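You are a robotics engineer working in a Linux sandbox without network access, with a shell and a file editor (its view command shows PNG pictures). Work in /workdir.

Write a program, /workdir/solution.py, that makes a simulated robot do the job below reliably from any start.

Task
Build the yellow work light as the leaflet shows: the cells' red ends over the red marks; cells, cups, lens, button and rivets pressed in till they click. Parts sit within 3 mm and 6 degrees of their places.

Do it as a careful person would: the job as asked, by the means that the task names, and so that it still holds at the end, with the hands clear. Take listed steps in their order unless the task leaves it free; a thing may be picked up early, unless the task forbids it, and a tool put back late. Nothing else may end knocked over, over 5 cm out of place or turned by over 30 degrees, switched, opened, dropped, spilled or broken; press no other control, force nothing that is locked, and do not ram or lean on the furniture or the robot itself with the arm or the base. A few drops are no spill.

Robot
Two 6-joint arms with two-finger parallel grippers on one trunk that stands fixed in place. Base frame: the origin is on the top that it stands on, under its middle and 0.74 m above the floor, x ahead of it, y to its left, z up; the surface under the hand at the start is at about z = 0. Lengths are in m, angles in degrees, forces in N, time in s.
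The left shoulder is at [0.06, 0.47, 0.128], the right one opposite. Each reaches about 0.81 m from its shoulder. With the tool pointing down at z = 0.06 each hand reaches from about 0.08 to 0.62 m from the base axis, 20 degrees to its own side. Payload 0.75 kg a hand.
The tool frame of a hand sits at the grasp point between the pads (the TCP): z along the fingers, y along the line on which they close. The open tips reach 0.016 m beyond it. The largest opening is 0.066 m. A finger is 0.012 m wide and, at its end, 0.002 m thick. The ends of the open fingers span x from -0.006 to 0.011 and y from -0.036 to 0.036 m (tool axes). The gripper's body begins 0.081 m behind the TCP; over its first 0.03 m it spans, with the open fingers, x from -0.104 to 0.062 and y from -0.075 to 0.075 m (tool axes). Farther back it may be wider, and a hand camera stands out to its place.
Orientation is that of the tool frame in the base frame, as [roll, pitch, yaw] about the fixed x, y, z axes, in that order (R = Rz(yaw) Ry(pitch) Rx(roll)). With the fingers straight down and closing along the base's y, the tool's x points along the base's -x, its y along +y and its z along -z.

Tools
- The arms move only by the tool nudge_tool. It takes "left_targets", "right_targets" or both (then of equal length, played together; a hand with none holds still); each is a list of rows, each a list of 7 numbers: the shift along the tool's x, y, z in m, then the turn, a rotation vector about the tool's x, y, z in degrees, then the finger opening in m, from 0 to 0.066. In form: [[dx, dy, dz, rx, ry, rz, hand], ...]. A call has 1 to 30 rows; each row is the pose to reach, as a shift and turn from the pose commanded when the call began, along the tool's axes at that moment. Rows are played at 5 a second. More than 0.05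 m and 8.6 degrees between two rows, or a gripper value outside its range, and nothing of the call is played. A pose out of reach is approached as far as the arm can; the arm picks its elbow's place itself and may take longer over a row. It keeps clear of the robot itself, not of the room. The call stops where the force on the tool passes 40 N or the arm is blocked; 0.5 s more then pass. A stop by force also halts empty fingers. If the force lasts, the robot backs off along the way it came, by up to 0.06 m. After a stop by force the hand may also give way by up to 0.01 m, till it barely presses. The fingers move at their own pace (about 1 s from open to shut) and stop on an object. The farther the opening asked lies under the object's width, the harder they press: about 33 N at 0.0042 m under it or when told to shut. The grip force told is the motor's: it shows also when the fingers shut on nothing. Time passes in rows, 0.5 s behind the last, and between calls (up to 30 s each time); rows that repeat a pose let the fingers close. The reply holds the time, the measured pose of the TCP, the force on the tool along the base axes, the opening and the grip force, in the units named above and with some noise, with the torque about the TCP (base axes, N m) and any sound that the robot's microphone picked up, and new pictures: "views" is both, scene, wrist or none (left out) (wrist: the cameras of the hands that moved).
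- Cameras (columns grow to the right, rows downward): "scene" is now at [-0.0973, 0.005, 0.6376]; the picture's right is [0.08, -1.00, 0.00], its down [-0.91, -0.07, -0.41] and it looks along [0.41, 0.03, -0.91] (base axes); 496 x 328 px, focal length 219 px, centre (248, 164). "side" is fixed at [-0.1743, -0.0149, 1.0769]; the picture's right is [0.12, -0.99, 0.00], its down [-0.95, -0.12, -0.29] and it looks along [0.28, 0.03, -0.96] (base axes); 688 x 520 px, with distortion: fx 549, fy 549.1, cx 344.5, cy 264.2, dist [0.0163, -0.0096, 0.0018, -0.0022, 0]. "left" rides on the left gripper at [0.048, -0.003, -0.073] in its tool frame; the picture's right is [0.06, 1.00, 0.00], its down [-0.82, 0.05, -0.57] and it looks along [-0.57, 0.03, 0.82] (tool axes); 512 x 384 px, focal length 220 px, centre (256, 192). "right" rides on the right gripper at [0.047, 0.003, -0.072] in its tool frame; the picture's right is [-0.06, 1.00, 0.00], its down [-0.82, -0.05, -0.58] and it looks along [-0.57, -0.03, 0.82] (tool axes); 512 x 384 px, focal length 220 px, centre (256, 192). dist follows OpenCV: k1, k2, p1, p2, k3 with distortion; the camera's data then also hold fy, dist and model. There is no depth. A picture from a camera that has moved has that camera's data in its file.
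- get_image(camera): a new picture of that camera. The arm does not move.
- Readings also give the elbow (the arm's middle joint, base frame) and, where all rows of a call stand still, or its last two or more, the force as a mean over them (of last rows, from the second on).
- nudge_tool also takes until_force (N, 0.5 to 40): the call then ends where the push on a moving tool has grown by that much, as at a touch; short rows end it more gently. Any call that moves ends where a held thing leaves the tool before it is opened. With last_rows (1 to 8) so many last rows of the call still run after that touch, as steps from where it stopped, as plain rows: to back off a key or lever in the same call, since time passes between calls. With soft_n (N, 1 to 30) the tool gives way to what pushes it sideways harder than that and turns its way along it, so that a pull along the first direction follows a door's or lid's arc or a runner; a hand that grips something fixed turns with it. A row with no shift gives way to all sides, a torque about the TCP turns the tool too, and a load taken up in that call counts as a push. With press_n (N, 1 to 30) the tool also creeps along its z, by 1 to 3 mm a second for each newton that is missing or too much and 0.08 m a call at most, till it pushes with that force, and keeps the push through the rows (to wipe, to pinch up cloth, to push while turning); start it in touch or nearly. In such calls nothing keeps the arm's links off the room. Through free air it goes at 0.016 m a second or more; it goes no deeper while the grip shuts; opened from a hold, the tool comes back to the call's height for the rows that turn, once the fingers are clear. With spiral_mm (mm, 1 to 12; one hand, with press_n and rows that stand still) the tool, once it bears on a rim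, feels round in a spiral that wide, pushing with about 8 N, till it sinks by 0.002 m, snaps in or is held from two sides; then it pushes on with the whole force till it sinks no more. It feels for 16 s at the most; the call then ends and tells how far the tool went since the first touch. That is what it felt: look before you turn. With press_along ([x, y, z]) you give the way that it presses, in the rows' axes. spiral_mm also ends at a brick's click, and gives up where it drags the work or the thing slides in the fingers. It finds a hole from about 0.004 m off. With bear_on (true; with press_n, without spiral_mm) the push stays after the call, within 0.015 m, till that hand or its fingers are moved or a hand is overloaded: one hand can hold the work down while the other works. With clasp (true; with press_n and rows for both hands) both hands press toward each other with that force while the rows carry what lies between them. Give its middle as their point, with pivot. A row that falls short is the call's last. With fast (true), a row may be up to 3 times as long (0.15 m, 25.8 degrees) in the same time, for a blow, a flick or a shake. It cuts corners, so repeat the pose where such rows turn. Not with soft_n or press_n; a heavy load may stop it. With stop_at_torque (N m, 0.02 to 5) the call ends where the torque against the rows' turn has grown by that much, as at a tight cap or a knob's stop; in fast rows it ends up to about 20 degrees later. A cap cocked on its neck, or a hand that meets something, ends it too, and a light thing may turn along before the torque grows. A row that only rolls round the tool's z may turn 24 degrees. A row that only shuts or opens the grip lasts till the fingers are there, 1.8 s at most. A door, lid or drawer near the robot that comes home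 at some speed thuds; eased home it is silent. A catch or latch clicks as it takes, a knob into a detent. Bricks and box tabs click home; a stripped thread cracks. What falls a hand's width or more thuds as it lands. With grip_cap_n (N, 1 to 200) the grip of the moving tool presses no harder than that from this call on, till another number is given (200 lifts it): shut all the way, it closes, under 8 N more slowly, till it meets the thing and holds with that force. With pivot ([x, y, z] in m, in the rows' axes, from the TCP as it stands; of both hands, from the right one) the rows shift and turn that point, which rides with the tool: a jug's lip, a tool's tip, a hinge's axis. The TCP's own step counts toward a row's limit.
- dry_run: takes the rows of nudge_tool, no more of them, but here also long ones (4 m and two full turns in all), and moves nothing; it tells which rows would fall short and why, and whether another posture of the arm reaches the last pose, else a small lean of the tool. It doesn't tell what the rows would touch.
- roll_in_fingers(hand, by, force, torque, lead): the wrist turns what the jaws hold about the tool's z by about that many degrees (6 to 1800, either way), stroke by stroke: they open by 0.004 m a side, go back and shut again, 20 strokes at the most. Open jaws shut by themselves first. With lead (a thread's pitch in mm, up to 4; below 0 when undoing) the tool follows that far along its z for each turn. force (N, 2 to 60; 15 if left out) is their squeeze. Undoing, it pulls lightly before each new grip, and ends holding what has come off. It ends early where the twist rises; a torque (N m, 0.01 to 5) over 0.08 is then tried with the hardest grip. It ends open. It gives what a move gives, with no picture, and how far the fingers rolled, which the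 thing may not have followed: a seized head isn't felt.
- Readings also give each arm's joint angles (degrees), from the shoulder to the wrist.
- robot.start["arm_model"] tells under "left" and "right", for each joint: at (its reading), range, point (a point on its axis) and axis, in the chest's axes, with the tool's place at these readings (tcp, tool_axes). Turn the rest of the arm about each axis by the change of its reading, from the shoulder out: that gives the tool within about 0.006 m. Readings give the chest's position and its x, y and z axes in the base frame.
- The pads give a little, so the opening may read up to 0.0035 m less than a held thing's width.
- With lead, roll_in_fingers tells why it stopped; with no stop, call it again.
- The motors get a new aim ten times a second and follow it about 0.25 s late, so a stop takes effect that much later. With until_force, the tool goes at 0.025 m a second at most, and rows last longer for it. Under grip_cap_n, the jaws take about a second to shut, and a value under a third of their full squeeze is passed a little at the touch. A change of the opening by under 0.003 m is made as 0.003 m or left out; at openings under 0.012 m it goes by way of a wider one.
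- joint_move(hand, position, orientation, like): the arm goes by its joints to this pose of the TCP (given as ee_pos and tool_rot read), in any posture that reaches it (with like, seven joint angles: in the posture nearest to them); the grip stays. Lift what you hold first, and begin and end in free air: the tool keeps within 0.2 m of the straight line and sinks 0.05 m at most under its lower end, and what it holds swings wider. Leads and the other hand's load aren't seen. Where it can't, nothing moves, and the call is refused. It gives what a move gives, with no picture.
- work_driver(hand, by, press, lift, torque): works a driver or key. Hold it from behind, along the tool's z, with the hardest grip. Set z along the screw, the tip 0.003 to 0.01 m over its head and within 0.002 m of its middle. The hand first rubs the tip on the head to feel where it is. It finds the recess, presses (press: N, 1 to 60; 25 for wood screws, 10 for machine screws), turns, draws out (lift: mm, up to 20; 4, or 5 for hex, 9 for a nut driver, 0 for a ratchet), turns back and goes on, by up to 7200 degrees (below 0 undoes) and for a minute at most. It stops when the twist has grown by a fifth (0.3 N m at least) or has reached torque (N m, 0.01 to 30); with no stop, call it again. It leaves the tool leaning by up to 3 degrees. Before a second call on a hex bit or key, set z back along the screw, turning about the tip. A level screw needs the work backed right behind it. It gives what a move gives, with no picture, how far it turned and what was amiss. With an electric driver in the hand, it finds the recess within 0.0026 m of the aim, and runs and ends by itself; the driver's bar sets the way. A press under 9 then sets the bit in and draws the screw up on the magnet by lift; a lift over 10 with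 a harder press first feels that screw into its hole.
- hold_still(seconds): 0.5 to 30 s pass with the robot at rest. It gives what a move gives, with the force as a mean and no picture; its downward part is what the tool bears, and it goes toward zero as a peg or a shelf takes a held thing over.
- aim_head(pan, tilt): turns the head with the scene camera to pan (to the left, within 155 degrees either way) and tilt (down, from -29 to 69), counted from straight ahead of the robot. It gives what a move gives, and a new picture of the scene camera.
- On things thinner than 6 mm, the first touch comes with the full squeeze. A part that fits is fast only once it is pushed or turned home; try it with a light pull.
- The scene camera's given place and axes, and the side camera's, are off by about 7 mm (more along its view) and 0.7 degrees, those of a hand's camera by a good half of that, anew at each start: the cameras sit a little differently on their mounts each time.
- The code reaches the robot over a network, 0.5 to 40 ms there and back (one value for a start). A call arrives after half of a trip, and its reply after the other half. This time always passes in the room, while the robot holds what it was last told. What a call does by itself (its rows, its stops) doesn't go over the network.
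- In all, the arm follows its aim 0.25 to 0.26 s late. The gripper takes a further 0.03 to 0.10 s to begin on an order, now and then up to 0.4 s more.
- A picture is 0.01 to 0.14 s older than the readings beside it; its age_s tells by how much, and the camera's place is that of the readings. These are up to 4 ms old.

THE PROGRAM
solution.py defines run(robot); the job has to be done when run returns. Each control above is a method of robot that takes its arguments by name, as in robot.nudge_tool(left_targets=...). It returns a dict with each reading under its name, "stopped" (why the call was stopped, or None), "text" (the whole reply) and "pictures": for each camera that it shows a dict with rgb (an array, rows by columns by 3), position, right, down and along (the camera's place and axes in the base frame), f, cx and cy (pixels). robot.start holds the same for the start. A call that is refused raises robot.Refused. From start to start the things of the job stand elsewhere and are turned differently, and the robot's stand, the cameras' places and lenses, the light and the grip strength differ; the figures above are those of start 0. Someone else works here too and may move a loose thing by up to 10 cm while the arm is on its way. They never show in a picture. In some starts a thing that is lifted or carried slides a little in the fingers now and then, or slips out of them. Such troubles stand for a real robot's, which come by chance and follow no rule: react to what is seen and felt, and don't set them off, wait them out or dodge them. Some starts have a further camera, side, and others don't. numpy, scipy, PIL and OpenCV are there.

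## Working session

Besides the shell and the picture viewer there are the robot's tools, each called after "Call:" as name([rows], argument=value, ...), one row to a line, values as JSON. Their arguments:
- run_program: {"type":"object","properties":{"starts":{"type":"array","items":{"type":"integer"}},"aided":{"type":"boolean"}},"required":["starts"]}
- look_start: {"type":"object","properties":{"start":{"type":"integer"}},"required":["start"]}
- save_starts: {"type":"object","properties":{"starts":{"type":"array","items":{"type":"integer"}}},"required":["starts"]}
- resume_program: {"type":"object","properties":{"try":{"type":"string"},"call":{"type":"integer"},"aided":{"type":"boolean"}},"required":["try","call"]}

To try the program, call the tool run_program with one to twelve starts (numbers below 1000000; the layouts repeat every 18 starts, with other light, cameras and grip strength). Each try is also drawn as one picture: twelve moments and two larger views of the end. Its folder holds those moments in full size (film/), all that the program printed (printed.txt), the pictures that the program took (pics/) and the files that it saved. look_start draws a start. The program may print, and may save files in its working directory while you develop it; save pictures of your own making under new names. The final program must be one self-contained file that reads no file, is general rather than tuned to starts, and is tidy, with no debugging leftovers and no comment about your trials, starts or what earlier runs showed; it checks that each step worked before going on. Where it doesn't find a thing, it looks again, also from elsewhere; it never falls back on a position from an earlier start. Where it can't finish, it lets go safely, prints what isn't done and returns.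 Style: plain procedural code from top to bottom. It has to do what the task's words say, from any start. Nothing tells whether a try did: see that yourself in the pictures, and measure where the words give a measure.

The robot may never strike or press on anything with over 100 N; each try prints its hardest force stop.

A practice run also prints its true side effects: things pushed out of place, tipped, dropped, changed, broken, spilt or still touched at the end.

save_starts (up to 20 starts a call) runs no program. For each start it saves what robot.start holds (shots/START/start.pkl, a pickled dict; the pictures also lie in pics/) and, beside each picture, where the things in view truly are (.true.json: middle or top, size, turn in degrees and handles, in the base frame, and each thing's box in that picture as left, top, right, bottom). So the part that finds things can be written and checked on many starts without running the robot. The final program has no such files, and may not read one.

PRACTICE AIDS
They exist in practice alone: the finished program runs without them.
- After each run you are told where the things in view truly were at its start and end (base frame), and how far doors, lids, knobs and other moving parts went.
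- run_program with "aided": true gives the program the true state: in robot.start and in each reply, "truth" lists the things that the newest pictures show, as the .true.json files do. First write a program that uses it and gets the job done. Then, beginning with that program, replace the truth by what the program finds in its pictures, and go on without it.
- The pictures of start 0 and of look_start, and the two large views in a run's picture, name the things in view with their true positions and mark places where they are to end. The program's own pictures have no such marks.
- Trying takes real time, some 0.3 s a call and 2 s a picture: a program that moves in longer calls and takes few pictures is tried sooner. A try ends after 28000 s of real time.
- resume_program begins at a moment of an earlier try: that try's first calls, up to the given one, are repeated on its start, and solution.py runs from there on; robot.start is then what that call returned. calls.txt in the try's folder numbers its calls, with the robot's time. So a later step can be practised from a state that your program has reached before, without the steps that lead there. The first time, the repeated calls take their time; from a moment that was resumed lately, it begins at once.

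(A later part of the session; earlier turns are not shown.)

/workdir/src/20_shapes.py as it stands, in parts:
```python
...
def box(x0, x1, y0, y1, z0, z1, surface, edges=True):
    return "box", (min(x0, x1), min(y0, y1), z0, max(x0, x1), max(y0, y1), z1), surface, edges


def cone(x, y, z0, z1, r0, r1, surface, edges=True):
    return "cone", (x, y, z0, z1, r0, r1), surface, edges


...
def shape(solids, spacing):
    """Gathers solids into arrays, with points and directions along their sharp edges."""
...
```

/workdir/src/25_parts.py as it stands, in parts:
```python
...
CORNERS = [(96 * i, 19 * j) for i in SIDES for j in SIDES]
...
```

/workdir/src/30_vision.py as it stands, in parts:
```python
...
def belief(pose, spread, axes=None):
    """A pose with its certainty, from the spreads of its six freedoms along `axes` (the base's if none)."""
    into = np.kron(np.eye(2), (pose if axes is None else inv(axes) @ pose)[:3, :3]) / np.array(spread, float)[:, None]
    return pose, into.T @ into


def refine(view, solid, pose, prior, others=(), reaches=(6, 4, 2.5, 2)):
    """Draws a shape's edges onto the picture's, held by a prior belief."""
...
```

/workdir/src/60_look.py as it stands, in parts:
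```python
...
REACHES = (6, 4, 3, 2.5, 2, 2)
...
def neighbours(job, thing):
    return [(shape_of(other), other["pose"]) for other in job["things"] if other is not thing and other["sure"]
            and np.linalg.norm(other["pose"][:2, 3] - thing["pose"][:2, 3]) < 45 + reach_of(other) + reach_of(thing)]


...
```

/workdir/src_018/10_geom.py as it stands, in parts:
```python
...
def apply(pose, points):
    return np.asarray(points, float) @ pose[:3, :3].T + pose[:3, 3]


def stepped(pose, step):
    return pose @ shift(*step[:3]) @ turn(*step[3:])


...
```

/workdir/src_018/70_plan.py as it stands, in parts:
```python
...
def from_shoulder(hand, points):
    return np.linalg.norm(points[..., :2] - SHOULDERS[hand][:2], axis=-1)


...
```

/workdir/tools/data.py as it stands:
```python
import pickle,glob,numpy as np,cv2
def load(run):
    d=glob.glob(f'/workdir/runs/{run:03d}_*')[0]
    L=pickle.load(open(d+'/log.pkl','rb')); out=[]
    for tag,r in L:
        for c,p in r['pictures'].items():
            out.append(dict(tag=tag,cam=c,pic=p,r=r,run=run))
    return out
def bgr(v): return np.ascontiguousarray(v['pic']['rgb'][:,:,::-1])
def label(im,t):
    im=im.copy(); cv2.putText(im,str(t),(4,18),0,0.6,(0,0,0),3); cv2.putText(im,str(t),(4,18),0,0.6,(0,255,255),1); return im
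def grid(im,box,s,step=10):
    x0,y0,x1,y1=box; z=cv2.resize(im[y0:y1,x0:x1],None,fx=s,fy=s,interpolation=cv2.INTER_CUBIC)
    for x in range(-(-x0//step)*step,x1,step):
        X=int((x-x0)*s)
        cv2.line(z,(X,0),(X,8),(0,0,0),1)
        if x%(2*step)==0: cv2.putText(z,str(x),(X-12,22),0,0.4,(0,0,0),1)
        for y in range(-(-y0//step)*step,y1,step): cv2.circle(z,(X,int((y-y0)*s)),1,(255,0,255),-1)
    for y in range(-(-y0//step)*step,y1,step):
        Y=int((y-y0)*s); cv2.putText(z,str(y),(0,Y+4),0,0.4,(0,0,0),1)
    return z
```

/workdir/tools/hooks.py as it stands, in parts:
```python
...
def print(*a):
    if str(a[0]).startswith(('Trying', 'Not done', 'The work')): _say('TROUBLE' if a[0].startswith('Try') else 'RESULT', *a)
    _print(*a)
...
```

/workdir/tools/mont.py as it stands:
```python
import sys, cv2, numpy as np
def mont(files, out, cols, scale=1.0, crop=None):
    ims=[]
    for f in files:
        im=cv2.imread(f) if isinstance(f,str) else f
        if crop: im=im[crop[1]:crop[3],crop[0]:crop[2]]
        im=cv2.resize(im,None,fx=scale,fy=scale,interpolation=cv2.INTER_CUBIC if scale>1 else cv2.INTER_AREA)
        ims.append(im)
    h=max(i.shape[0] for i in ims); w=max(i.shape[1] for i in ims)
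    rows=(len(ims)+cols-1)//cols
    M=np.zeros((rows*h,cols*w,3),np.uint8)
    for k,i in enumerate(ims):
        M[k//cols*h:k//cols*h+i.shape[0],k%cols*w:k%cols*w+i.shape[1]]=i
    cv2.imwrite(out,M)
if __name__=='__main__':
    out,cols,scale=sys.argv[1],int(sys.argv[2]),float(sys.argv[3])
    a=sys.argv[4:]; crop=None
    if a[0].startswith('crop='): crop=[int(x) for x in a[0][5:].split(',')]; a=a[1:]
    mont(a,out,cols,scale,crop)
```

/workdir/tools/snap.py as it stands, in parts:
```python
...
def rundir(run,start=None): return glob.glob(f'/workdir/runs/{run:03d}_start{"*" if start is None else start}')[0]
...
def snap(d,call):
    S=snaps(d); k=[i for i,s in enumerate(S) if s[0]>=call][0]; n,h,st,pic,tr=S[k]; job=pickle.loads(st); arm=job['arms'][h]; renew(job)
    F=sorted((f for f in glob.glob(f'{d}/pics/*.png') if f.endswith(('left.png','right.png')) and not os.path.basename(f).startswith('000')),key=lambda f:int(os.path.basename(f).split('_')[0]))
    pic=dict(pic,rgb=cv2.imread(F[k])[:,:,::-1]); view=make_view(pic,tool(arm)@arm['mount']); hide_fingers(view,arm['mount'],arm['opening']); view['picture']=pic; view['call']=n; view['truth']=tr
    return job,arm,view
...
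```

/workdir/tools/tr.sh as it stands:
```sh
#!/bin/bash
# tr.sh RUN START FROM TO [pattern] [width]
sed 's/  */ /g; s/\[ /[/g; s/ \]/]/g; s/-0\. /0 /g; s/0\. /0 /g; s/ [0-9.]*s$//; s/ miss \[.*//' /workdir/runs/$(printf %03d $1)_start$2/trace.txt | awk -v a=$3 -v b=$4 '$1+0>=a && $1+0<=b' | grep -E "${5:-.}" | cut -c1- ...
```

View /workdir/v/a.png

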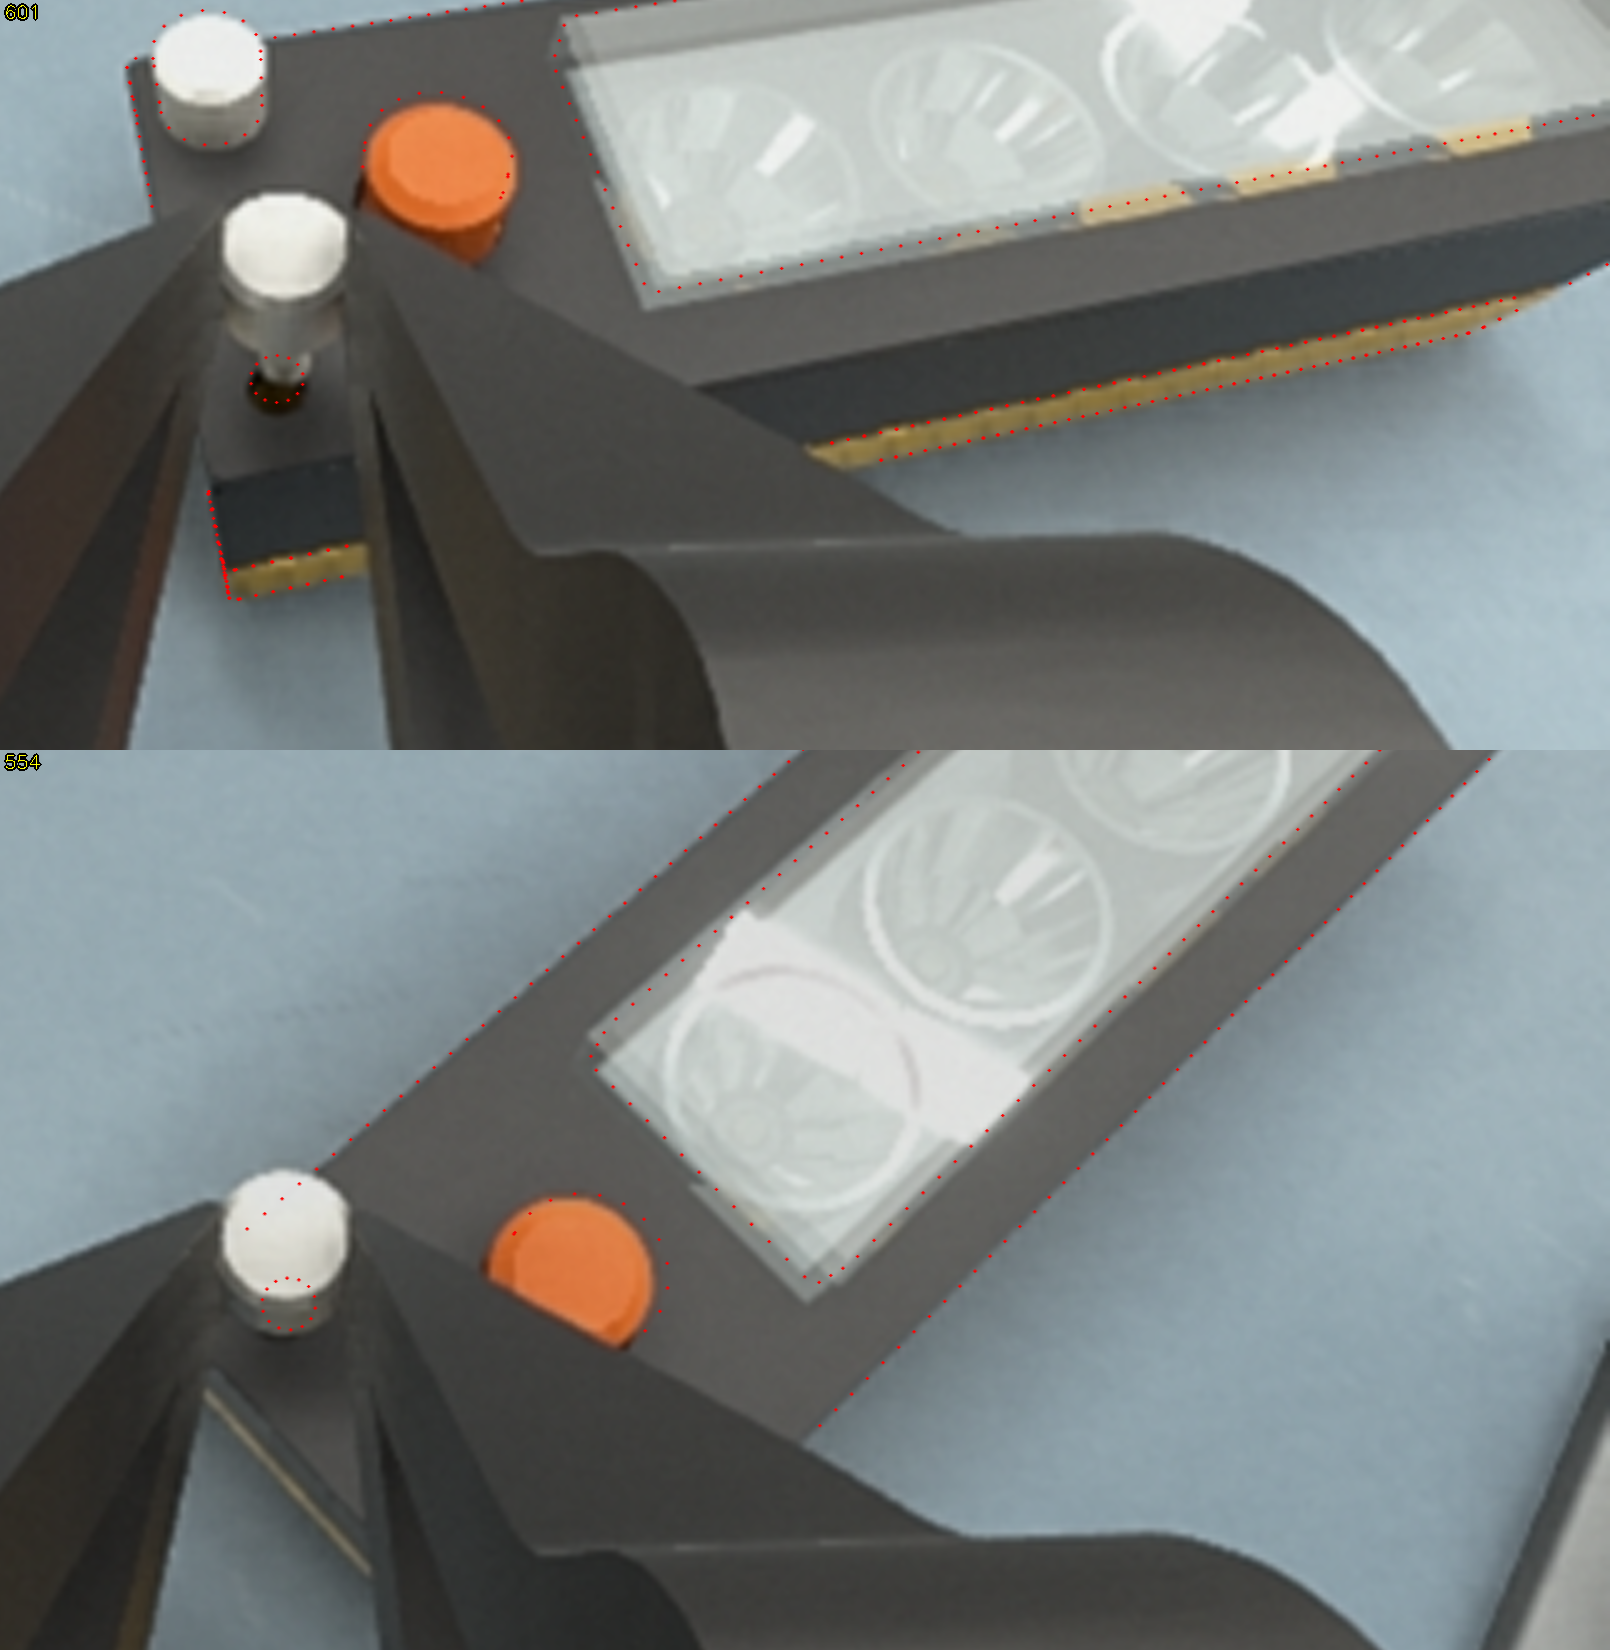

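```bash
cd /workdir && cat > /tmp/rv4.py <<'EOF'
import sys; A=sys.argv[1:]; sys.argv=['x']
exec(open('/workdir/tools/snap.py').read().split("if __name__")[0])
import re
def variant(sol,k):
    out=[]
    for s in sol:
        if s[2]=='lens':
            s={'old':s,'big':box(-17-71,-17+71,-18,18,47.7,55.7,'lens'),'none':box(-17-71,-17+71,-18,18,47.7,55.7,'lens',False)}[k]
        if s[2]=='orange': s=cone(74,0,40,56.3,7.7,7.7,'orange')
        out.append(s)
    return shape(out,2.5)
R=[]
for st,c,stall in [(44,589,14),(44,631,13),(45,807,11.1),(46,507,11.3),(47,544,10.9),(50,481,12.9),(50,552,13.6),(50,600,11.4),(51,572,12.1),(51,624,12.9),(51,775,12.0),(52,517,12.5),(52,554,13.7),(52,601,13.8),(53,740,9.5)]:
    d=rundir(18,st); L=open(d+'/trace.txt').read().split('\n')
    i=[i for i,l in enumerate(L) if l.split()[:1]==[str(c)] and ' track ' in l][0]; tr=np.array(re.search(r'\[(.*)\]',L[i]).group(1).split(),float)
    step=[int(l.split()[3]) for l in L[:i] if ' STEP ' in l][-1]; cs=[int(l.split()[0]) for l in L[:i] if '  sight ' in l][-1]
    job,arm,view=snap(d,c); b=job['back']; B=stepped(b['pose'],tr); H=np.r_[CORNERS[step-11],47.7]; z0=apply(B,H)[2]
    out=[]
    for cc in (cs,c):
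        job,arm,view=snap(d,cc); b=job['back']
        for k in ('old','big','none'):
            f=refine(view,variant(b['solids'],k),B,belief(B,(5,5,5,0.7,0.7,2)),neighbours(job,b),REACHES)
            out.append(stall-10-(apply(f['pose'],H)[2]-z0))
    R.append([stall-10+z0-47.7]+out); print(st,c,np.round(R[-1],1))
R=np.array(R); print('true minus estimate: prior, sight old/big/none, hover old/big/none'); print(R.mean(0),R.std(0))
EOF
python3 /tmp/rv4.py
```

```text
44 589 [2.7 4.  4.  4.  4.5 4.5 4.5]
44 631 [0.9 2.6 3.  3.  3.6 3.5 3.5]
45 807 [0.  0.  1.5 1.2 1.4 1.4 1.5]
46 507 [0.1 0.9 1.9 1.4 1.5 1.6 1.6]
47 544 [ 0.3 -1.   1.1  0.6  1.   1.7  1.4]
50 481 [1.8 2.5 3.2 2.8 2.9 3.5 3.2]
50 552 [2.9 3.2 4.2 3.4 3.2 4.  3.6]
50 600 [-0.7  0.5  0.9  0.9  1.8  1.7  1.7]
51 572 [-0.1 -0.2  2.2  0.5  1.3  4.8  2.3]
51 624 [1.2 0.  3.  2.9 3.4 3.1 3.2]
51 775 [0.6 1.6 1.8 1.8 1.4 1.6 1.5]
52 517 [2.4 0.5 2.5 2.5 2.4 2.9 2.7]
52 554 [2.7 2.6 4.6 4.1 4.3 4.2 4.2]
52 601 [2.2 5.  4.5 4.5 4.5 4.8 4.6]
53 740 [-0.3 -2.8 -0.7 -0.4 -0.2 -0.6 -0.5]
true minus estimate: prior, sight old/big/none, hover old/big/none
[1.11 1.29 2.52 2.22 2.48 2.84 2.61] [1.2  1.99 1.44 1.44 1.39 1.51 1.37]
```

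```bash
cd /workdir && for k in cell switch strip cup front lens button; do echo -n "$k: "; grep -h "DONE $k" runs/018_start*/trace.txt | sed 's/.*by hand \[\([^]]*\)\].*/\1/' | awk '{printf "%s,%s,%s  ", $1,$2,$3}'; echo; done; echo; for s in 44 45 46 47 50 51 52 53 55; do echo -n "$s rivet r9 z: "; grep -h "fit rivet r9" runs/018_start$s/trace.txt | sed 's/.* at \[\([^]]*\)\].*/\1/' | awk '{printf "%s ", $3}'; echo; done; tools/tr.sh 18 52 580 604 "" 220
```

```text
cell: -0.6,-0.1,-0.4  -0.1,-0.3,0.6  -0.1,-0.3,-0.8  -2.,0.3,1.2  0.6,0.1,1.3  -0.4,0.1,-1.2  0.,-0.,1.4  -1.5,-0.5,0.5  -0.1,-0.1,1.  -0.5,-0.2,-0.2  0.1,0.6,0.5  -1.2,0.2,-0.2  0.3,-0.1,-2.  0.2,0.2,-1.7  -0.8,-0.2,-0.1  -0.9,0.2,0.2  -0.2,0.,0.  -0.3,-0.2,-1.1  -0.8,-0.1,0.4  -0.3,-0.,-1.8  -0.5,0.1,0.  -0.2,-0.2,-0.5  
switch: 0.5,-0.1,-1.2  0.6,0.1,-1.2  0.3,-0.4,-0.1  0.5,0.1,-0.7  0.1,0.1,-1.6  0.2,-0.4,-0.5  -0.1,0.3,-0.5  -0.2,-0.5,-1.2  0.6,0.7,-0.6  1.5,0.6,-1.6  
strip: 0.8,0.5,-0.3  -0.4,0.2,-0.4  0.2,0.4,-0.1  -0.,0.2,-0.5  -0.3,-0.3,-0.1  0.4,0.2,-0.5  -0.1,0.6,-0.  -0.2,-0.2,-0.3  -0.2,0.3,0.8  -0.4,0.,-0.6  
cup: 0.6,-0.1,0.8  0.9,0.1,1.1  0.4,0.5,0.8  -0.5,-0.1,0.6  -0.3,0.1,-0.1  -0.1,-0.5,-0.4  -0.3,0.5,-0.1  -0.,-0.1,0.1  0.4,-0.,0.3  0.1,0.,-0.4  0.1,-0.,0.4  -1.6,-0.6,0.7  -0.2,0.5,0.1  1.8,-0.6,-1.  -0.4,-0.2,0.1  0.3,0.,0.5  0.,-0.2,-0.  0.1,0.2,0.  -0.4,-0.4,1.1  -0.4,-0.1,0.3  -0.4,-0.2,-0.5  0.2,0.1,0.5  -0.4,-0.8,0.3  -0.6,-0.2,0.3  0.2,0.4,0.6  0.1,-0.1,0.3  -1.3,-1.,-0.9  -0.3,-0.1,0.5  0.4,0.2,0.6  0.4,-0.8,0.3  -0.2,0.2,1.  -0.2,-0.3,0.1  1.4,0.2,-0.1  1.9,-0.4,-1.  0.1,-0.1,-0.2  0.9,-0.,0.7  0.1,-0.2,0.8  0.3,-0.3,0.5  -1.5,-0.6,1.9  
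front: 0.5,0.2,-1.8  0.8,0.4,-0.9  0.,-0.1,-1.  0.2,0.5,0.7  0.8,-0.4,-0.4  0.9,-0.6,0.6  -0.5,-0.1,-0.1  0.,-1.4,-0.5  0.1,0.1,-1.  
lens: 0.7,0.2,1.5  -6.4,-9.9,0.9  0.4,-0.,1.1  -1.,-0.2,1.  0.2,0.2,1.  0.5,0.4,2.2  0.3,0.6,2.  -1.5,-0.,1.1  1.2,-0.5,1.2  
button: 0.3,2.7,0.4  -1.8,1.2,-0.5  -0.,0.4,-0.7  -0.,-0.3,-0.6  -3.,-0.1,1.6  -0.5,0.9,1.  0.6,-0.9,-1.4  0.5,-0.1,-2.  0.8,0.7,-1.5  

44 rivet r9 z: -0. 0. -0.4 -0.4 0. 
45 rivet r9 z: -0. -0.1 -0.1 -0.2 -0.1 
46 rivet r9 z: -0.1 -0.2 -0.1 -0.2 
47 rivet r9 z: 0.1 0.1 0. -0.4 -0.2 -0.4 
50 rivet r9 z: 6.2 -0.1 -0.3 -0.1 -0.4 
51 rivet r9 z: -0.1 -0.1 -0.3 -0.1 0. 0.1 -0. -0.4 -0. -0.3 0. -0.2 -0.2 
52 rivet r9 z: -0.1 -0. -0.6 -0.4 -0.3 -0.1 
53 rivet r9 z: -0.1 0.5 -0.2 -0.1 -0.7 
55 rivet r9 z: -0. 5.8 -0.2 -0. 
580 1038 TEXT heard: snap
581 1039 press -0.2,-0.1,-0.1/19 -0.2,0.1,-0.2/17 -0.5,0.1,-1.5/26 -0.2,0.4,-1.1/5
583 1042 DONE rivet by hand [0.6 0.8 5.2] back [0.238, 0.034, 0.022] -15.0 | lens[-16.5 -0.3 51.] y-180 t0; button[74.7 -0.7 49.] y-119 t0; rivet[96.4 -19.7 46.] y47 t0; rivet[-95.2 -19.3 46.] y137 t0; rivet[-96.1 18.8 4
583 1042 STEP 14 rivet
585 1046 fit rivet r28 s0.95 n36 step [-0.1 1.3 -2.3 -0.5 0 0.] at [397.3 328.8 -0.1 -108.2]
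585 1046 inspect rivet True
585 1046 plan rivet cost 11.0 left open 23.2 tool [398.1 331.5 19.8 -180 30 71.8] -> [346.2 43. 58.2 179.8 -60.2 -119.2]
588 1054 fit rivet r9 s0.69 n34 step [-0.2 -0.6 3.7 -0.3 0.1 -0.] at [397.9 332.5 -0.3 -108.5]
589 1056 align 1 from [-0.8 -3.5 0.1 0.1 0 0.3] to [0.8 0.4 -0.3 0 -0.1 -0.1] trim [0 -5 9 -11 4 -3]
592 1060 sink -0.0,1.3,11.1/4 0.5,0.9,5.1/4 -0.2,1.2,-0.2/4
593 1062 grip 10.6 32.5
595 1064 hold True step [0.5 0.1 0.3 0 0.3 0.] open 10.6
598 1072 fit back r10 s0.73 n310 step [-1.5 1. -0.2 0.7 -0.2 -0.1] at [240.3 37.7 -0.7 -14.6]
598 1072 sight [30 0.] doubt 0.67 foreseen 0.53
601 1077 hold True step [-0.8 0 -0.2 0 0.2 -0.] open 10.6
601 1077 track [-0.9 -0.1 -0.8 0.3 0.3 -0.]
604 1085 align 3 from [0.2 0.9 -0.8 -0.4 0 0.1] to [-0.1 0.2 0.1 -0.1 -0.2 0.1] trim [1 6 -23 -29 18 -14]
```

```bash
cd /workdir && cat > /tmp/rv5.py <<'EOF'
import sys; A=sys.argv[1:]; sys.argv=['x']
exec(open('/workdir/tools/snap.py').read().split("if __name__")[0])
import re
for run,sts in ((17,range(36,44)),(18,(44,45,46,47,50,51,52,53,55))):
  for st in sts:
    L=open(rundir(run,st)+'/trace.txt').read().split('\n'); step=-1; first=False
    for i,l in enumerate(L):
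        if ' STEP ' in l: step=int(l.split()[3])
        if ' plan rivet' in l and 'tool' in l: pl=[np.array(x.split(),float) for x in re.findall(r'\[([^\]]*)\]',l)]; hand=l.split()[6]
        if 'fit rivet r9' in l: s9=np.array(re.findall(r'\[([^\]]*)\]',l)[0].split(),float); first=True; c9=int(l.split()[0])
        if step>=11 and first and '  track ' in l and '  hold ' in L[i-1]:
            sk=[m for m in L[i:i+4] if '  sink ' in m]
            if not sk: continue
            first=False; pts=[np.array(re.split('[,/]',p),float) for p in sk[0].split(' sink ')[1].split(' miss')[0].split()]
            z,F=pts[-1][2:]; err='%.1f'%(z-10) if z>8 else '~%.1f'%(z+2.2) if F>=6.5 and z<4 else 'jam' if z>4 else '<%.1f'%(z+2.2)
            print(st,l.split()[0],hand,'pick pitch %.0f reach %.0f'%(pl[0][4],from_shoulder(hand,pl[0])),'ins pitch %.0f reach %.0f'%(pl[1][4],from_shoulder(hand,pl[1])),'axis step %.1f'%s9[2],'height err',err)
EOF
python3 /tmp/rv5.py | sort -k5,5 -k6,6n | awk '{print}' | column -t | cut -c1-120
```

```text
bash: column: command not found
```

```bash
cd /workdir && python3 /tmp/rv5.py | sort -k6,6n -k8,8n | sed 's/pick pitch//; s/ins pitch/|/; s/reach //g; s/axis step/|/; s/height err/|/' | paste - - | expand -t 50
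```

```text
55 407 left  -20 329 | 70 319 | 0.6 | <2.2        55 439 left  -20 378 | 70 343 | -0.0 | <2.8
46 596 left  -20 430 | 70 523 | -0.4 | jam        39 585 left  -20 476 | 70 448 | 0.4 | <1.8
45 853 left  -20 478 | 71 493 | -0.4 | -0.8       45 937 left  -20 486 | 71 679 | -0.1 | <2.9
52 517 left  30 231 | -60 388 | 1.3 | ~2.4        44 589 left  30 257 | -61 506 | -1.6 | ~4.2
44 547 left  30 258 | -59 584 | -1.4 | <2.7       40 483 left  30 265 | -60 519 | -0.6 | jam
50 481 left  30 267 | -59 514 | 2.8 | 2.9         41 487 left  30 308 | -60 494 | 1.6 | <2.4
39 511 left  30 309 | -60 362 | 0.4 | <2.0        42 483 left  30 320 | -60 517 | 0.3 | <2.4
53 598 left  30 321 | -60 481 | -1.0 | <1.7       46 467 right  30 330 | -60 392 | 0.4 | <1.5
38 472 left  30 342 | -60 425 | 1.1 | <2.3        40 602 left  30 362 | -60 504 | -0.7 | -1.8
52 601 left  30 365 | -60 514 | 3.7 | 3.8         38 582 left  30 375 | -60 547 | 1.6 | <2.4
46 559 right  30 378 | -60 517 | -0.1 | <2.6      44 631 right  30 387 | -60 384 | 2.0 | ~3.2
38 511 left  30 389 | -60 390 | 2.0 | 1.7         47 544 left  30 400 | -60 386 | 0.3 | 0.9
53 698 left  30 400 | -60 523 | 0.7 | <2.0        42 577 left  30 405 | -60 386 | -0.4 | ~3.3
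50 600 left  30 412 | -60 390 | 2.5 | 1.4         38 621 left  30 418 | -60 525 | 0.2 | -0.2
51 624 left  30 420 | -60 378 | 2.0 | 2.9         41 585 left  30 425 | -60 520 | 0.2 | <2.1
44 505 left  30 444 | -59 546 | 0.5 | <2.1        45 903 right  30 447 | -60 273 | -0.4 | <2.6
52 710 left  30 452 | -60 514 | 1.2 | <2.4        39 552 left  30 473 | -60 326 | -0.8 | <2.4
52 474 left  30 478 | -60 422 | 2.8 | ~2.6        47 587 left  30 491 | -59 543 | 3.1 | <2.4
42 618 left  30 493 | -60 423 | -0.1 | <1.3       55 515 left  30 512 | -61 528 | 1.9 | <2.9
47 506 left  30 531 | -60 424 | 0.9 | <2.1        50 648 left  30 539 | -59 429 | 2.2 | <2.7
47 622 right  30 547 | -60 571 | 0.6 | <1.4       45 807 left  30 549 | -60 477 | 0.9 | 1.1
40 562 right  30 628 | -60 536 | 1.5 | <2.6       46 507 right  30 633 | -59 427 | 2.7 | 1.3
53 740 right  30 641 | -60 383 | 10.9 | -0.5      53 638 right  30 644 | -60 546 | 0.1 | <2.7
41 530 right  39 554 | -51 546 | -1.0 | <3.1      39 626 right  39 689 | -51 680 | -3.8 | -0.2
51 775 left  45 306 | -45 416 | 1.9 | 2.0         52 554 left  45 319 | -44 547 | 5.5 | 3.7
50 552 left  45 401 | -45 550 | 3.7 | 3.6         40 655 left  45 403 | -45 536 | 0.5 | <2.4
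55 478 left  45 419 | -45 513 | 2.6 | <1.8        42 517 left  45 449 | -45 543 | -0.2 | <2.7
51 482 right  45 452 | -45 521 | 1.9 | jam        41 622 left  45 478 | -45 556 | 1.5 | <2.6
51 572 right  45 702 | -45 488 | -2.2 | 2.1       
```

```bash
cd /workdir; wc -l src/*; cat src/10_geom.py src/20_shapes.py src/25_parts.py src/27_job.py
```

```text
   66 src/10_geom.py
   75 src/20_shapes.py
   63 src/25_parts.py
   49 src/27_job.py
  228 src/30_vision.py
   45 src/35_fingers.py
  137 src/40_arms.py
   89 src/45_room.py
  166 src/47_moves.py
  183 src/50_survey.py
  276 src/60_look.py
  135 src/70_plan.py
  350 src/80_work.py
   16 src/90_run.py
 1878 total
from functools import cache
from itertools import chain, islice

import cv2
import numpy as np
from scipy.optimize import least_squares
from scipy.spatial.transform import Rotation

# Lengths are in mm and angles in degrees, except where they meet the robot's own calls.
# A pose is a 4 x 4 matrix; a step is a shift and a rotation vector in a pose's own axes.

RAD = np.pi / 180


def shift(x=0.0, y=0.0, z=0.0):
    pose = np.eye(4)
    pose[:3, 3] = x, y, z
    return pose


def turn(x=0.0, y=0.0, z=0.0):
    pose = np.eye(4)
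    pose[:3, :3] = cv2.Rodrigues(np.array([x, y, z], float) * RAD)[0]
    return pose


def inv(pose):
    back = np.eye(4)
    back[:3, :3] = pose[:3, :3].T
    back[:3, 3] = -pose[:3, :3].T @ pose[:3, 3]
    return back


def apply(pose, points):
    return np.asarray(points, float) @ pose[:3, :3].T + pose[:3, 3]


def stepped(pose, step):
    return pose @ shift(*step[:3]) @ turn(*step[3:])


def step_between(a, b):
    between = inv(a) @ b
    return np.r_[between[:3, 3], Rotation.from_matrix(between[:3, :3]).as_rotvec(degrees=True)]


def flat(x, y, yaw, z=0.0):
    return shift(x, y, z) @ turn(z=yaw)


def heading(vector):
    return np.arctan2(vector[1], vector[0]) / RAD


def wrap(angle):
    return (angle + 180) % 360 - 180


def unit(vectors):
    return vectors / np.maximum(np.linalg.norm(vectors, axis=-1, keepdims=True), 1e-9)


def ramp(values, low, high):
    return np.clip((values - low) / (high - low), 0, 1)


# ---------------------------------------------------------------------------------------------
# The parts' shapes, as boxes and upright cones
# ---------------------------------------------------------------------------------------------

# Each surface's colour beside the mat's: the middle and spread of the logarithms of its
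# brightness, of red over blue, and of green over both.
COLOURS = {
    "mat": ((-0.25, 0.01, 0.0), (0.33, 0.06, 0.035)),
    "yellow": ((-0.25, 1.35, 0.38), (0.45, 0.45, 0.16)),
    "bore": ((-1.45, 2.1, 0.62), (0.4, 0.55, 0.25)),
    "red": ((-0.6, 1.1, -0.38), (0.4, 0.4, 0.15)),
    "orange": ((-0.5, 1.55, 0.0), (0.4, 0.4, 0.12)),
    "green": ((-0.45, -0.1, 0.38), (0.45, 0.2, 0.15)),
    "board": ((-0.7, -0.15, 0.3), (0.4, 0.2, 0.13)),
    "white": ((0.22, 0.22, -0.01), (0.25, 0.08, 0.04)),
    "grey": ((0.0, 0.2, 0.0), (0.25, 0.07, 0.04)),
    "black": ((-0.9, 0.18, -0.01), (0.35, 0.1, 0.05)),
    "hole": ((-1.8, 0.12, 0.0), (0.45, 0.2, 0.08)),
    "blue": ((-0.3, -0.4, -0.07), (0.3, 0.2, 0.06)),
    "lens": ((0.2, 0.12, 0.0), (0.15, 0.06, 0.04)),
    "chrome": ((0.0, 0.2, 0.0), (0.7, 0.08, 0.04)),
    "amber": ((0.08, 0.8, 0.23), (0.25, 0.3, 0.12)),
}
SURFACES = list(COLOURS)


def box(x0, x1, y0, y1, z0, z1, surface, edges=True):
    return "box", (min(x0, x1), min(y0, y1), z0, max(x0, x1), max(y0, y1), z1), surface, edges


def cone(x, y, z0, z1, r0, r1, surface, edges=True):
    return "cone", (x, y, z0, z1, r0, r1), surface, edges


def spot(x, y, z, radius, surface):
    return cone(x, y, z, z + 0.02, radius, radius, surface)


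def along_line(a, b, spacing):
    a, b = np.array(a, float), np.array(b, float)
    count = max(1, int(np.linalg.norm(b - a) / spacing))
    points = a + np.outer((np.arange(count) + 0.5) / count, b - a)
    return np.c_[points, np.tile(unit(b - a), (count, 1))]


def shape(solids, spacing):
    """Gathers solids into arrays, with points and directions along their sharp edges."""
    edges = []
    for kind, size, _, _ in (solid for solid in solids if solid[3]):
        if kind == "box":
            x0, y0, z0, x1, y1, z1 = size
            ring = [(x0, y0), (x1, y0), (x1, y1), (x0, y1)]
            for a, b in zip(ring, ring[1:] + ring[:1]):
                edges.append(along_line((*a, z1), (*b, z1), spacing))
                if z1 - z0 > 0.3:
                    edges += [along_line((*a, z0), (*b, z0), spacing), along_line((*a, z0), (*a, z1), spacing)]
        else:
            x, y, z0, z1, r0, r1 = size
            for z, r in [(z1, r1), (z0, r0)][:1 + (z1 - z0 > 0.3)]:
                a = np.linspace(0, 2 * np.pi, max(14, int(2 * np.pi * r / spacing)), endpoint=False)
                edges.append(np.c_[x + r * np.cos(a), y + r * np.sin(a), z + 0 * a, -np.sin(a), np.cos(a), 0 * a])
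    boxes, cones = ([solid for solid in solids if solid[0] == kind] for kind in ("box", "cone"))
    edges = np.vstack(edges)
    return {
        "boxes": np.array([solid[1] for solid in boxes], np.float32).reshape(-1, 6),
        "cones": np.array([solid[1] for solid in cones], float).reshape(-1, 6),
        "low": np.min([size[:3] if kind == "box" else (size[0] - max(size[4:]), size[1] - max(size[4:]), size[2])
                       for kind, size, _, _ in solids], axis=0),
        "high": np.max([size[3:] if kind == "box" else (size[0] + max(size[4:]), size[1] + max(size[4:]), size[3])
                        for kind, size, _, _ in solids], axis=0),
        "flanks": [solid[1] for solid in cones if solid[3] and solid[1][3] - solid[1][2] > 2],
        "surfaces": np.array([SURFACES.index(solid[2]) for solid in boxes + cones]),
        "edges": edges,
        "spacing": spacing,
    }


SIDES = (-1, 1)
CORNERS = [(96 * i, 19 * j) for i in SIDES for j in SIDES]
LAMPS = (-51, -17, 17, 51)


def back_solids():
    solids = [box(-105, 105, -28, 28, 0, 3.2, "yellow")]
    for side in SIDES:
        solids += [box(-105, 105, 25 * side, 28 * side, 0, 13.7, "yellow"),
                   box(102 * side, 105 * side, -28, 28, 0, 13.7, "yellow"),
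                   box(64, 84, 11.5 * side, 18.5 * side, 3, 20.5, "yellow"),
                   cone(74, 15 * side, 20.5, 26.5, 2, 2, "yellow", False)]
        solids += [cone(x, 17 * side, 3, 24.5, 4, 4, "yellow") for x in (-83, 49)]
        solids += [box(x - 2, x + 2, 9.3 * side, 12 * side, 3, 14, "yellow", False) for x in (-83, -35, -10, 38)]
        for x in (-41.6, 31.2):
            solids += [box(x - a, x + a, 18 * side - b, 18 * side + b, 3, 3.24, "white", False) for a, b in ((4, 1), (1, 4))]
    for x, y in CORNERS:
        solids += [cone(x, y, 3, 42.3, 5.1, 5.1, "yellow"), cone(x, y, 42.3, 44.3, 5.1, 4.4, "yellow"), spot(x, y, 44.3, 3.1, "bore")]
    solids += [cone(x, 17, 24.5, 31.4, 2.5, 2.5, "yellow") for x in (-83, 49)]
    solids += [box(x, x + 21, -24.5, 24.5, 3.2, 3.22, "red") for x in (-47, 26)]
    solids += [box(x, x + 2.2, -7, 7, 3, 18, "red", False) for x in (-26, 47)]
    solids += [box(x, x + 3, -7, 7, 3, 18, "yellow", False) for x in (-95, -22)]
    return solids


def strip_solids():
    solids = [box(-72, 72, -24, 24, 8, 8.8, "white"), box(-56, 56, 19, 23, 8.8, 8.82, "blue")]
    solids += [spot(66 * side, 17, 8.8, 2.9, "black") for side in SIDES]
    for x in LAMPS:
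        solids += [cone(x, 0, 8.8, 12.3, 5, 4, "white", False), spot(x, 0, 12.35, 2.5, "amber")]
    return solids


def stand_solids():
    solids = [box(-90, 90, -40, 40, 0, 6, "grey")]
    for side in SIDES:
        for x in (30, 70):
            solids += [cone(x, 21.3 * side, 6, 21, 7.3, 7.3, "grey"), spot(x, 21.3 * side, 21, 2.8, "hole")]
        solids += [box(x - 1.5, x + 1.5, 22.5 * side, 25.5 * side, 6, 11, "grey", False) for x in (-80.5, -58, -30.5, -8)]
    return solids


SOLIDS = {
    "stand": stand_solids(),
    "back": back_solids(),
    "cell": [spot(0, 0, -32.32, 7.3, "mat"), cone(0, 0, -32.3, -31.7, 8.4, 9, "green"), cone(0, 0, -31.7, 20.3, 9, 9, "green"),
             cone(0, 0, 20.3, 31.7, 8.9, 8.9, "red"), cone(0, 0, 31.7, 32.3, 8.9, 8.3, "red")],
    "switch": [box(-14, 14, -20, 20, 0, 2, "board"), box(-8, 8, -8, 8, 2, 18, "black"), cone(0, 0, 18, 23.2, 3, 3, "white")]
    + [box(8 * side, 12.4 * side, -5, 5, 2, 4, "chrome", False) for side in SIDES],
    "strip": strip_solids(),
    "cup": [cone(0, 0, 0, 7, 7, 15, "mat", False), cone(0, 0, 7, 15.9, 15, 15, "mat", False), spot(0, 0, 16, 15, "chrome")],
    "front": [box(-105, 105, -28, 28, 0, 34, "black"), box(-86, 52, -16, 16, 34, 34.02, "hole"), spot(74, 0, 34, 8.5, "hole")]
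    + [spot(x, y, 34, 2.8, "hole") for x, y in CORNERS],
    "lens": [box(-70.1, 70.1, -17.2, 17.2, 3, 10.6, "lens")],
    "button": [cone(0, 0, 0, 11, 7.2, 7.2, "orange"), cone(0, 0, 11, 16, 8, 8, "orange"), cone(0, 0, 16, 17, 8, 7, "orange")],
    "rivet": [cone(0, 0, 0, 1.5, 0.8, 2.5, "white"), cone(0, 0, 1.5, 14, 2.5, 2.5, "white"),
              cone(0, 0, 14, 22.1, 6, 6, "white"), cone(0, 0, 22.1, 23, 6, 5.1, "white")],
}
SHAPES = {kind: shape(solids, 1.2 if kind in ("switch", "cup", "button", "rivet") else 2.5) for kind, solids in SOLIDS.items()}
RAISED_LENS = shape([box(-70.8, 70.8, -17.7, 17.7, 3, 11, "lens")], 2.5)
UPRIGHT_RIVET = shape([cone(0, 0, 14, 22, 6.1, 6.1, "black", False), cone(0, 0, 22, 23, 6.1, 5.7, "white")], 1.2)


# How each part is gripped as it lies: its width, the height at which the pads bear, the height of
# the fingertips, the places along it, and the step between the ways round.
GRIPS = {kind: dict(zip(("width", "contact", "low", "alongs", "spin"), grip)) for kind, grip in {
    "back": (56, 10, 4, (0, -20, 20, -40, 40), 180),
    "cell": (18, 9, 3, (0, -6, 6, -12, 12), 180),
    "switch": (16, 14, 9, (0,), 90),
    "strip": (48, 8, 2, (0, -18, 18, -36, 36), 180),
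    "cup": (30, 13, 7.5, (0,), 15),
    "front": (56, 27, 19, (0, -20, 20, -40, 40), 180),
    "lens": (36, 8.5, 5.8, (-38, -26, -12, 0, 20), 180),
    "button": (16, 14, 10.5, (0,), 15),
    "rivet": (12.2, 6.1, 1.8, (0,), 180),
}.items()}

# How each part goes in. The heights over its seat: where it first meets its guides, where it is
# surely between them, and down to which the fingers take it. Then the step between equal ways
# round, and whether it clicks.
FITS = {kind: dict(zip(("entry", "snug", "release", "spin", "clicks"), fit)) for kind, fit in {
    "cell": (14.3, 9, 0, 360, True),
    "switch": (3.7, 1.8, 0, 180, False),
    "strip": (6.5, 2, 0, 360, False),
    "cup": (3.5, 2, 0, 15, True),
    "front": (30.6, 2.5, 0, 360, False),
    "lens": (3, 2, 0, 180, True),
    "button": (8, 5, 0, 15, True),
    "rivet": (14, 8, 4, 15, True),
}.items()}

# The leaflet's steps, with each part's seat in the axes of the light's back.
STEPS = ([("cell", shift(x, 0, 13) @ turn(y=90)) for x in (-59, 14)]
         + [("switch", shift(74, 0, 21.8)), ("strip", shift(-17, 0, 18.7))]
         + [("cup", shift(x - 17, 0, 27.5)) for x in LAMPS]
         + [("front", shift(0, 0, 13.7)), ("lens", shift(-17, 0, 44.7)), ("button", shift(74, 0, 40))]
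         + [("rivet", shift(x, y, 33.7)) for x, y in CORNERS])


class Trouble(Exception):
    """A step did not go as it should."""


def lying(kind):
    """A part's pose as it lies on the table, from level axes under the place where it is gripped."""
    return {"cell": shift(z=9) @ turn(y=90), "rivet": shift(18.5, 0, 6.1) @ turn(y=-90)}.get(kind, np.eye(4))


def footing(thing):
    return thing["pose"] @ inv(lying(thing["kind"]))
```

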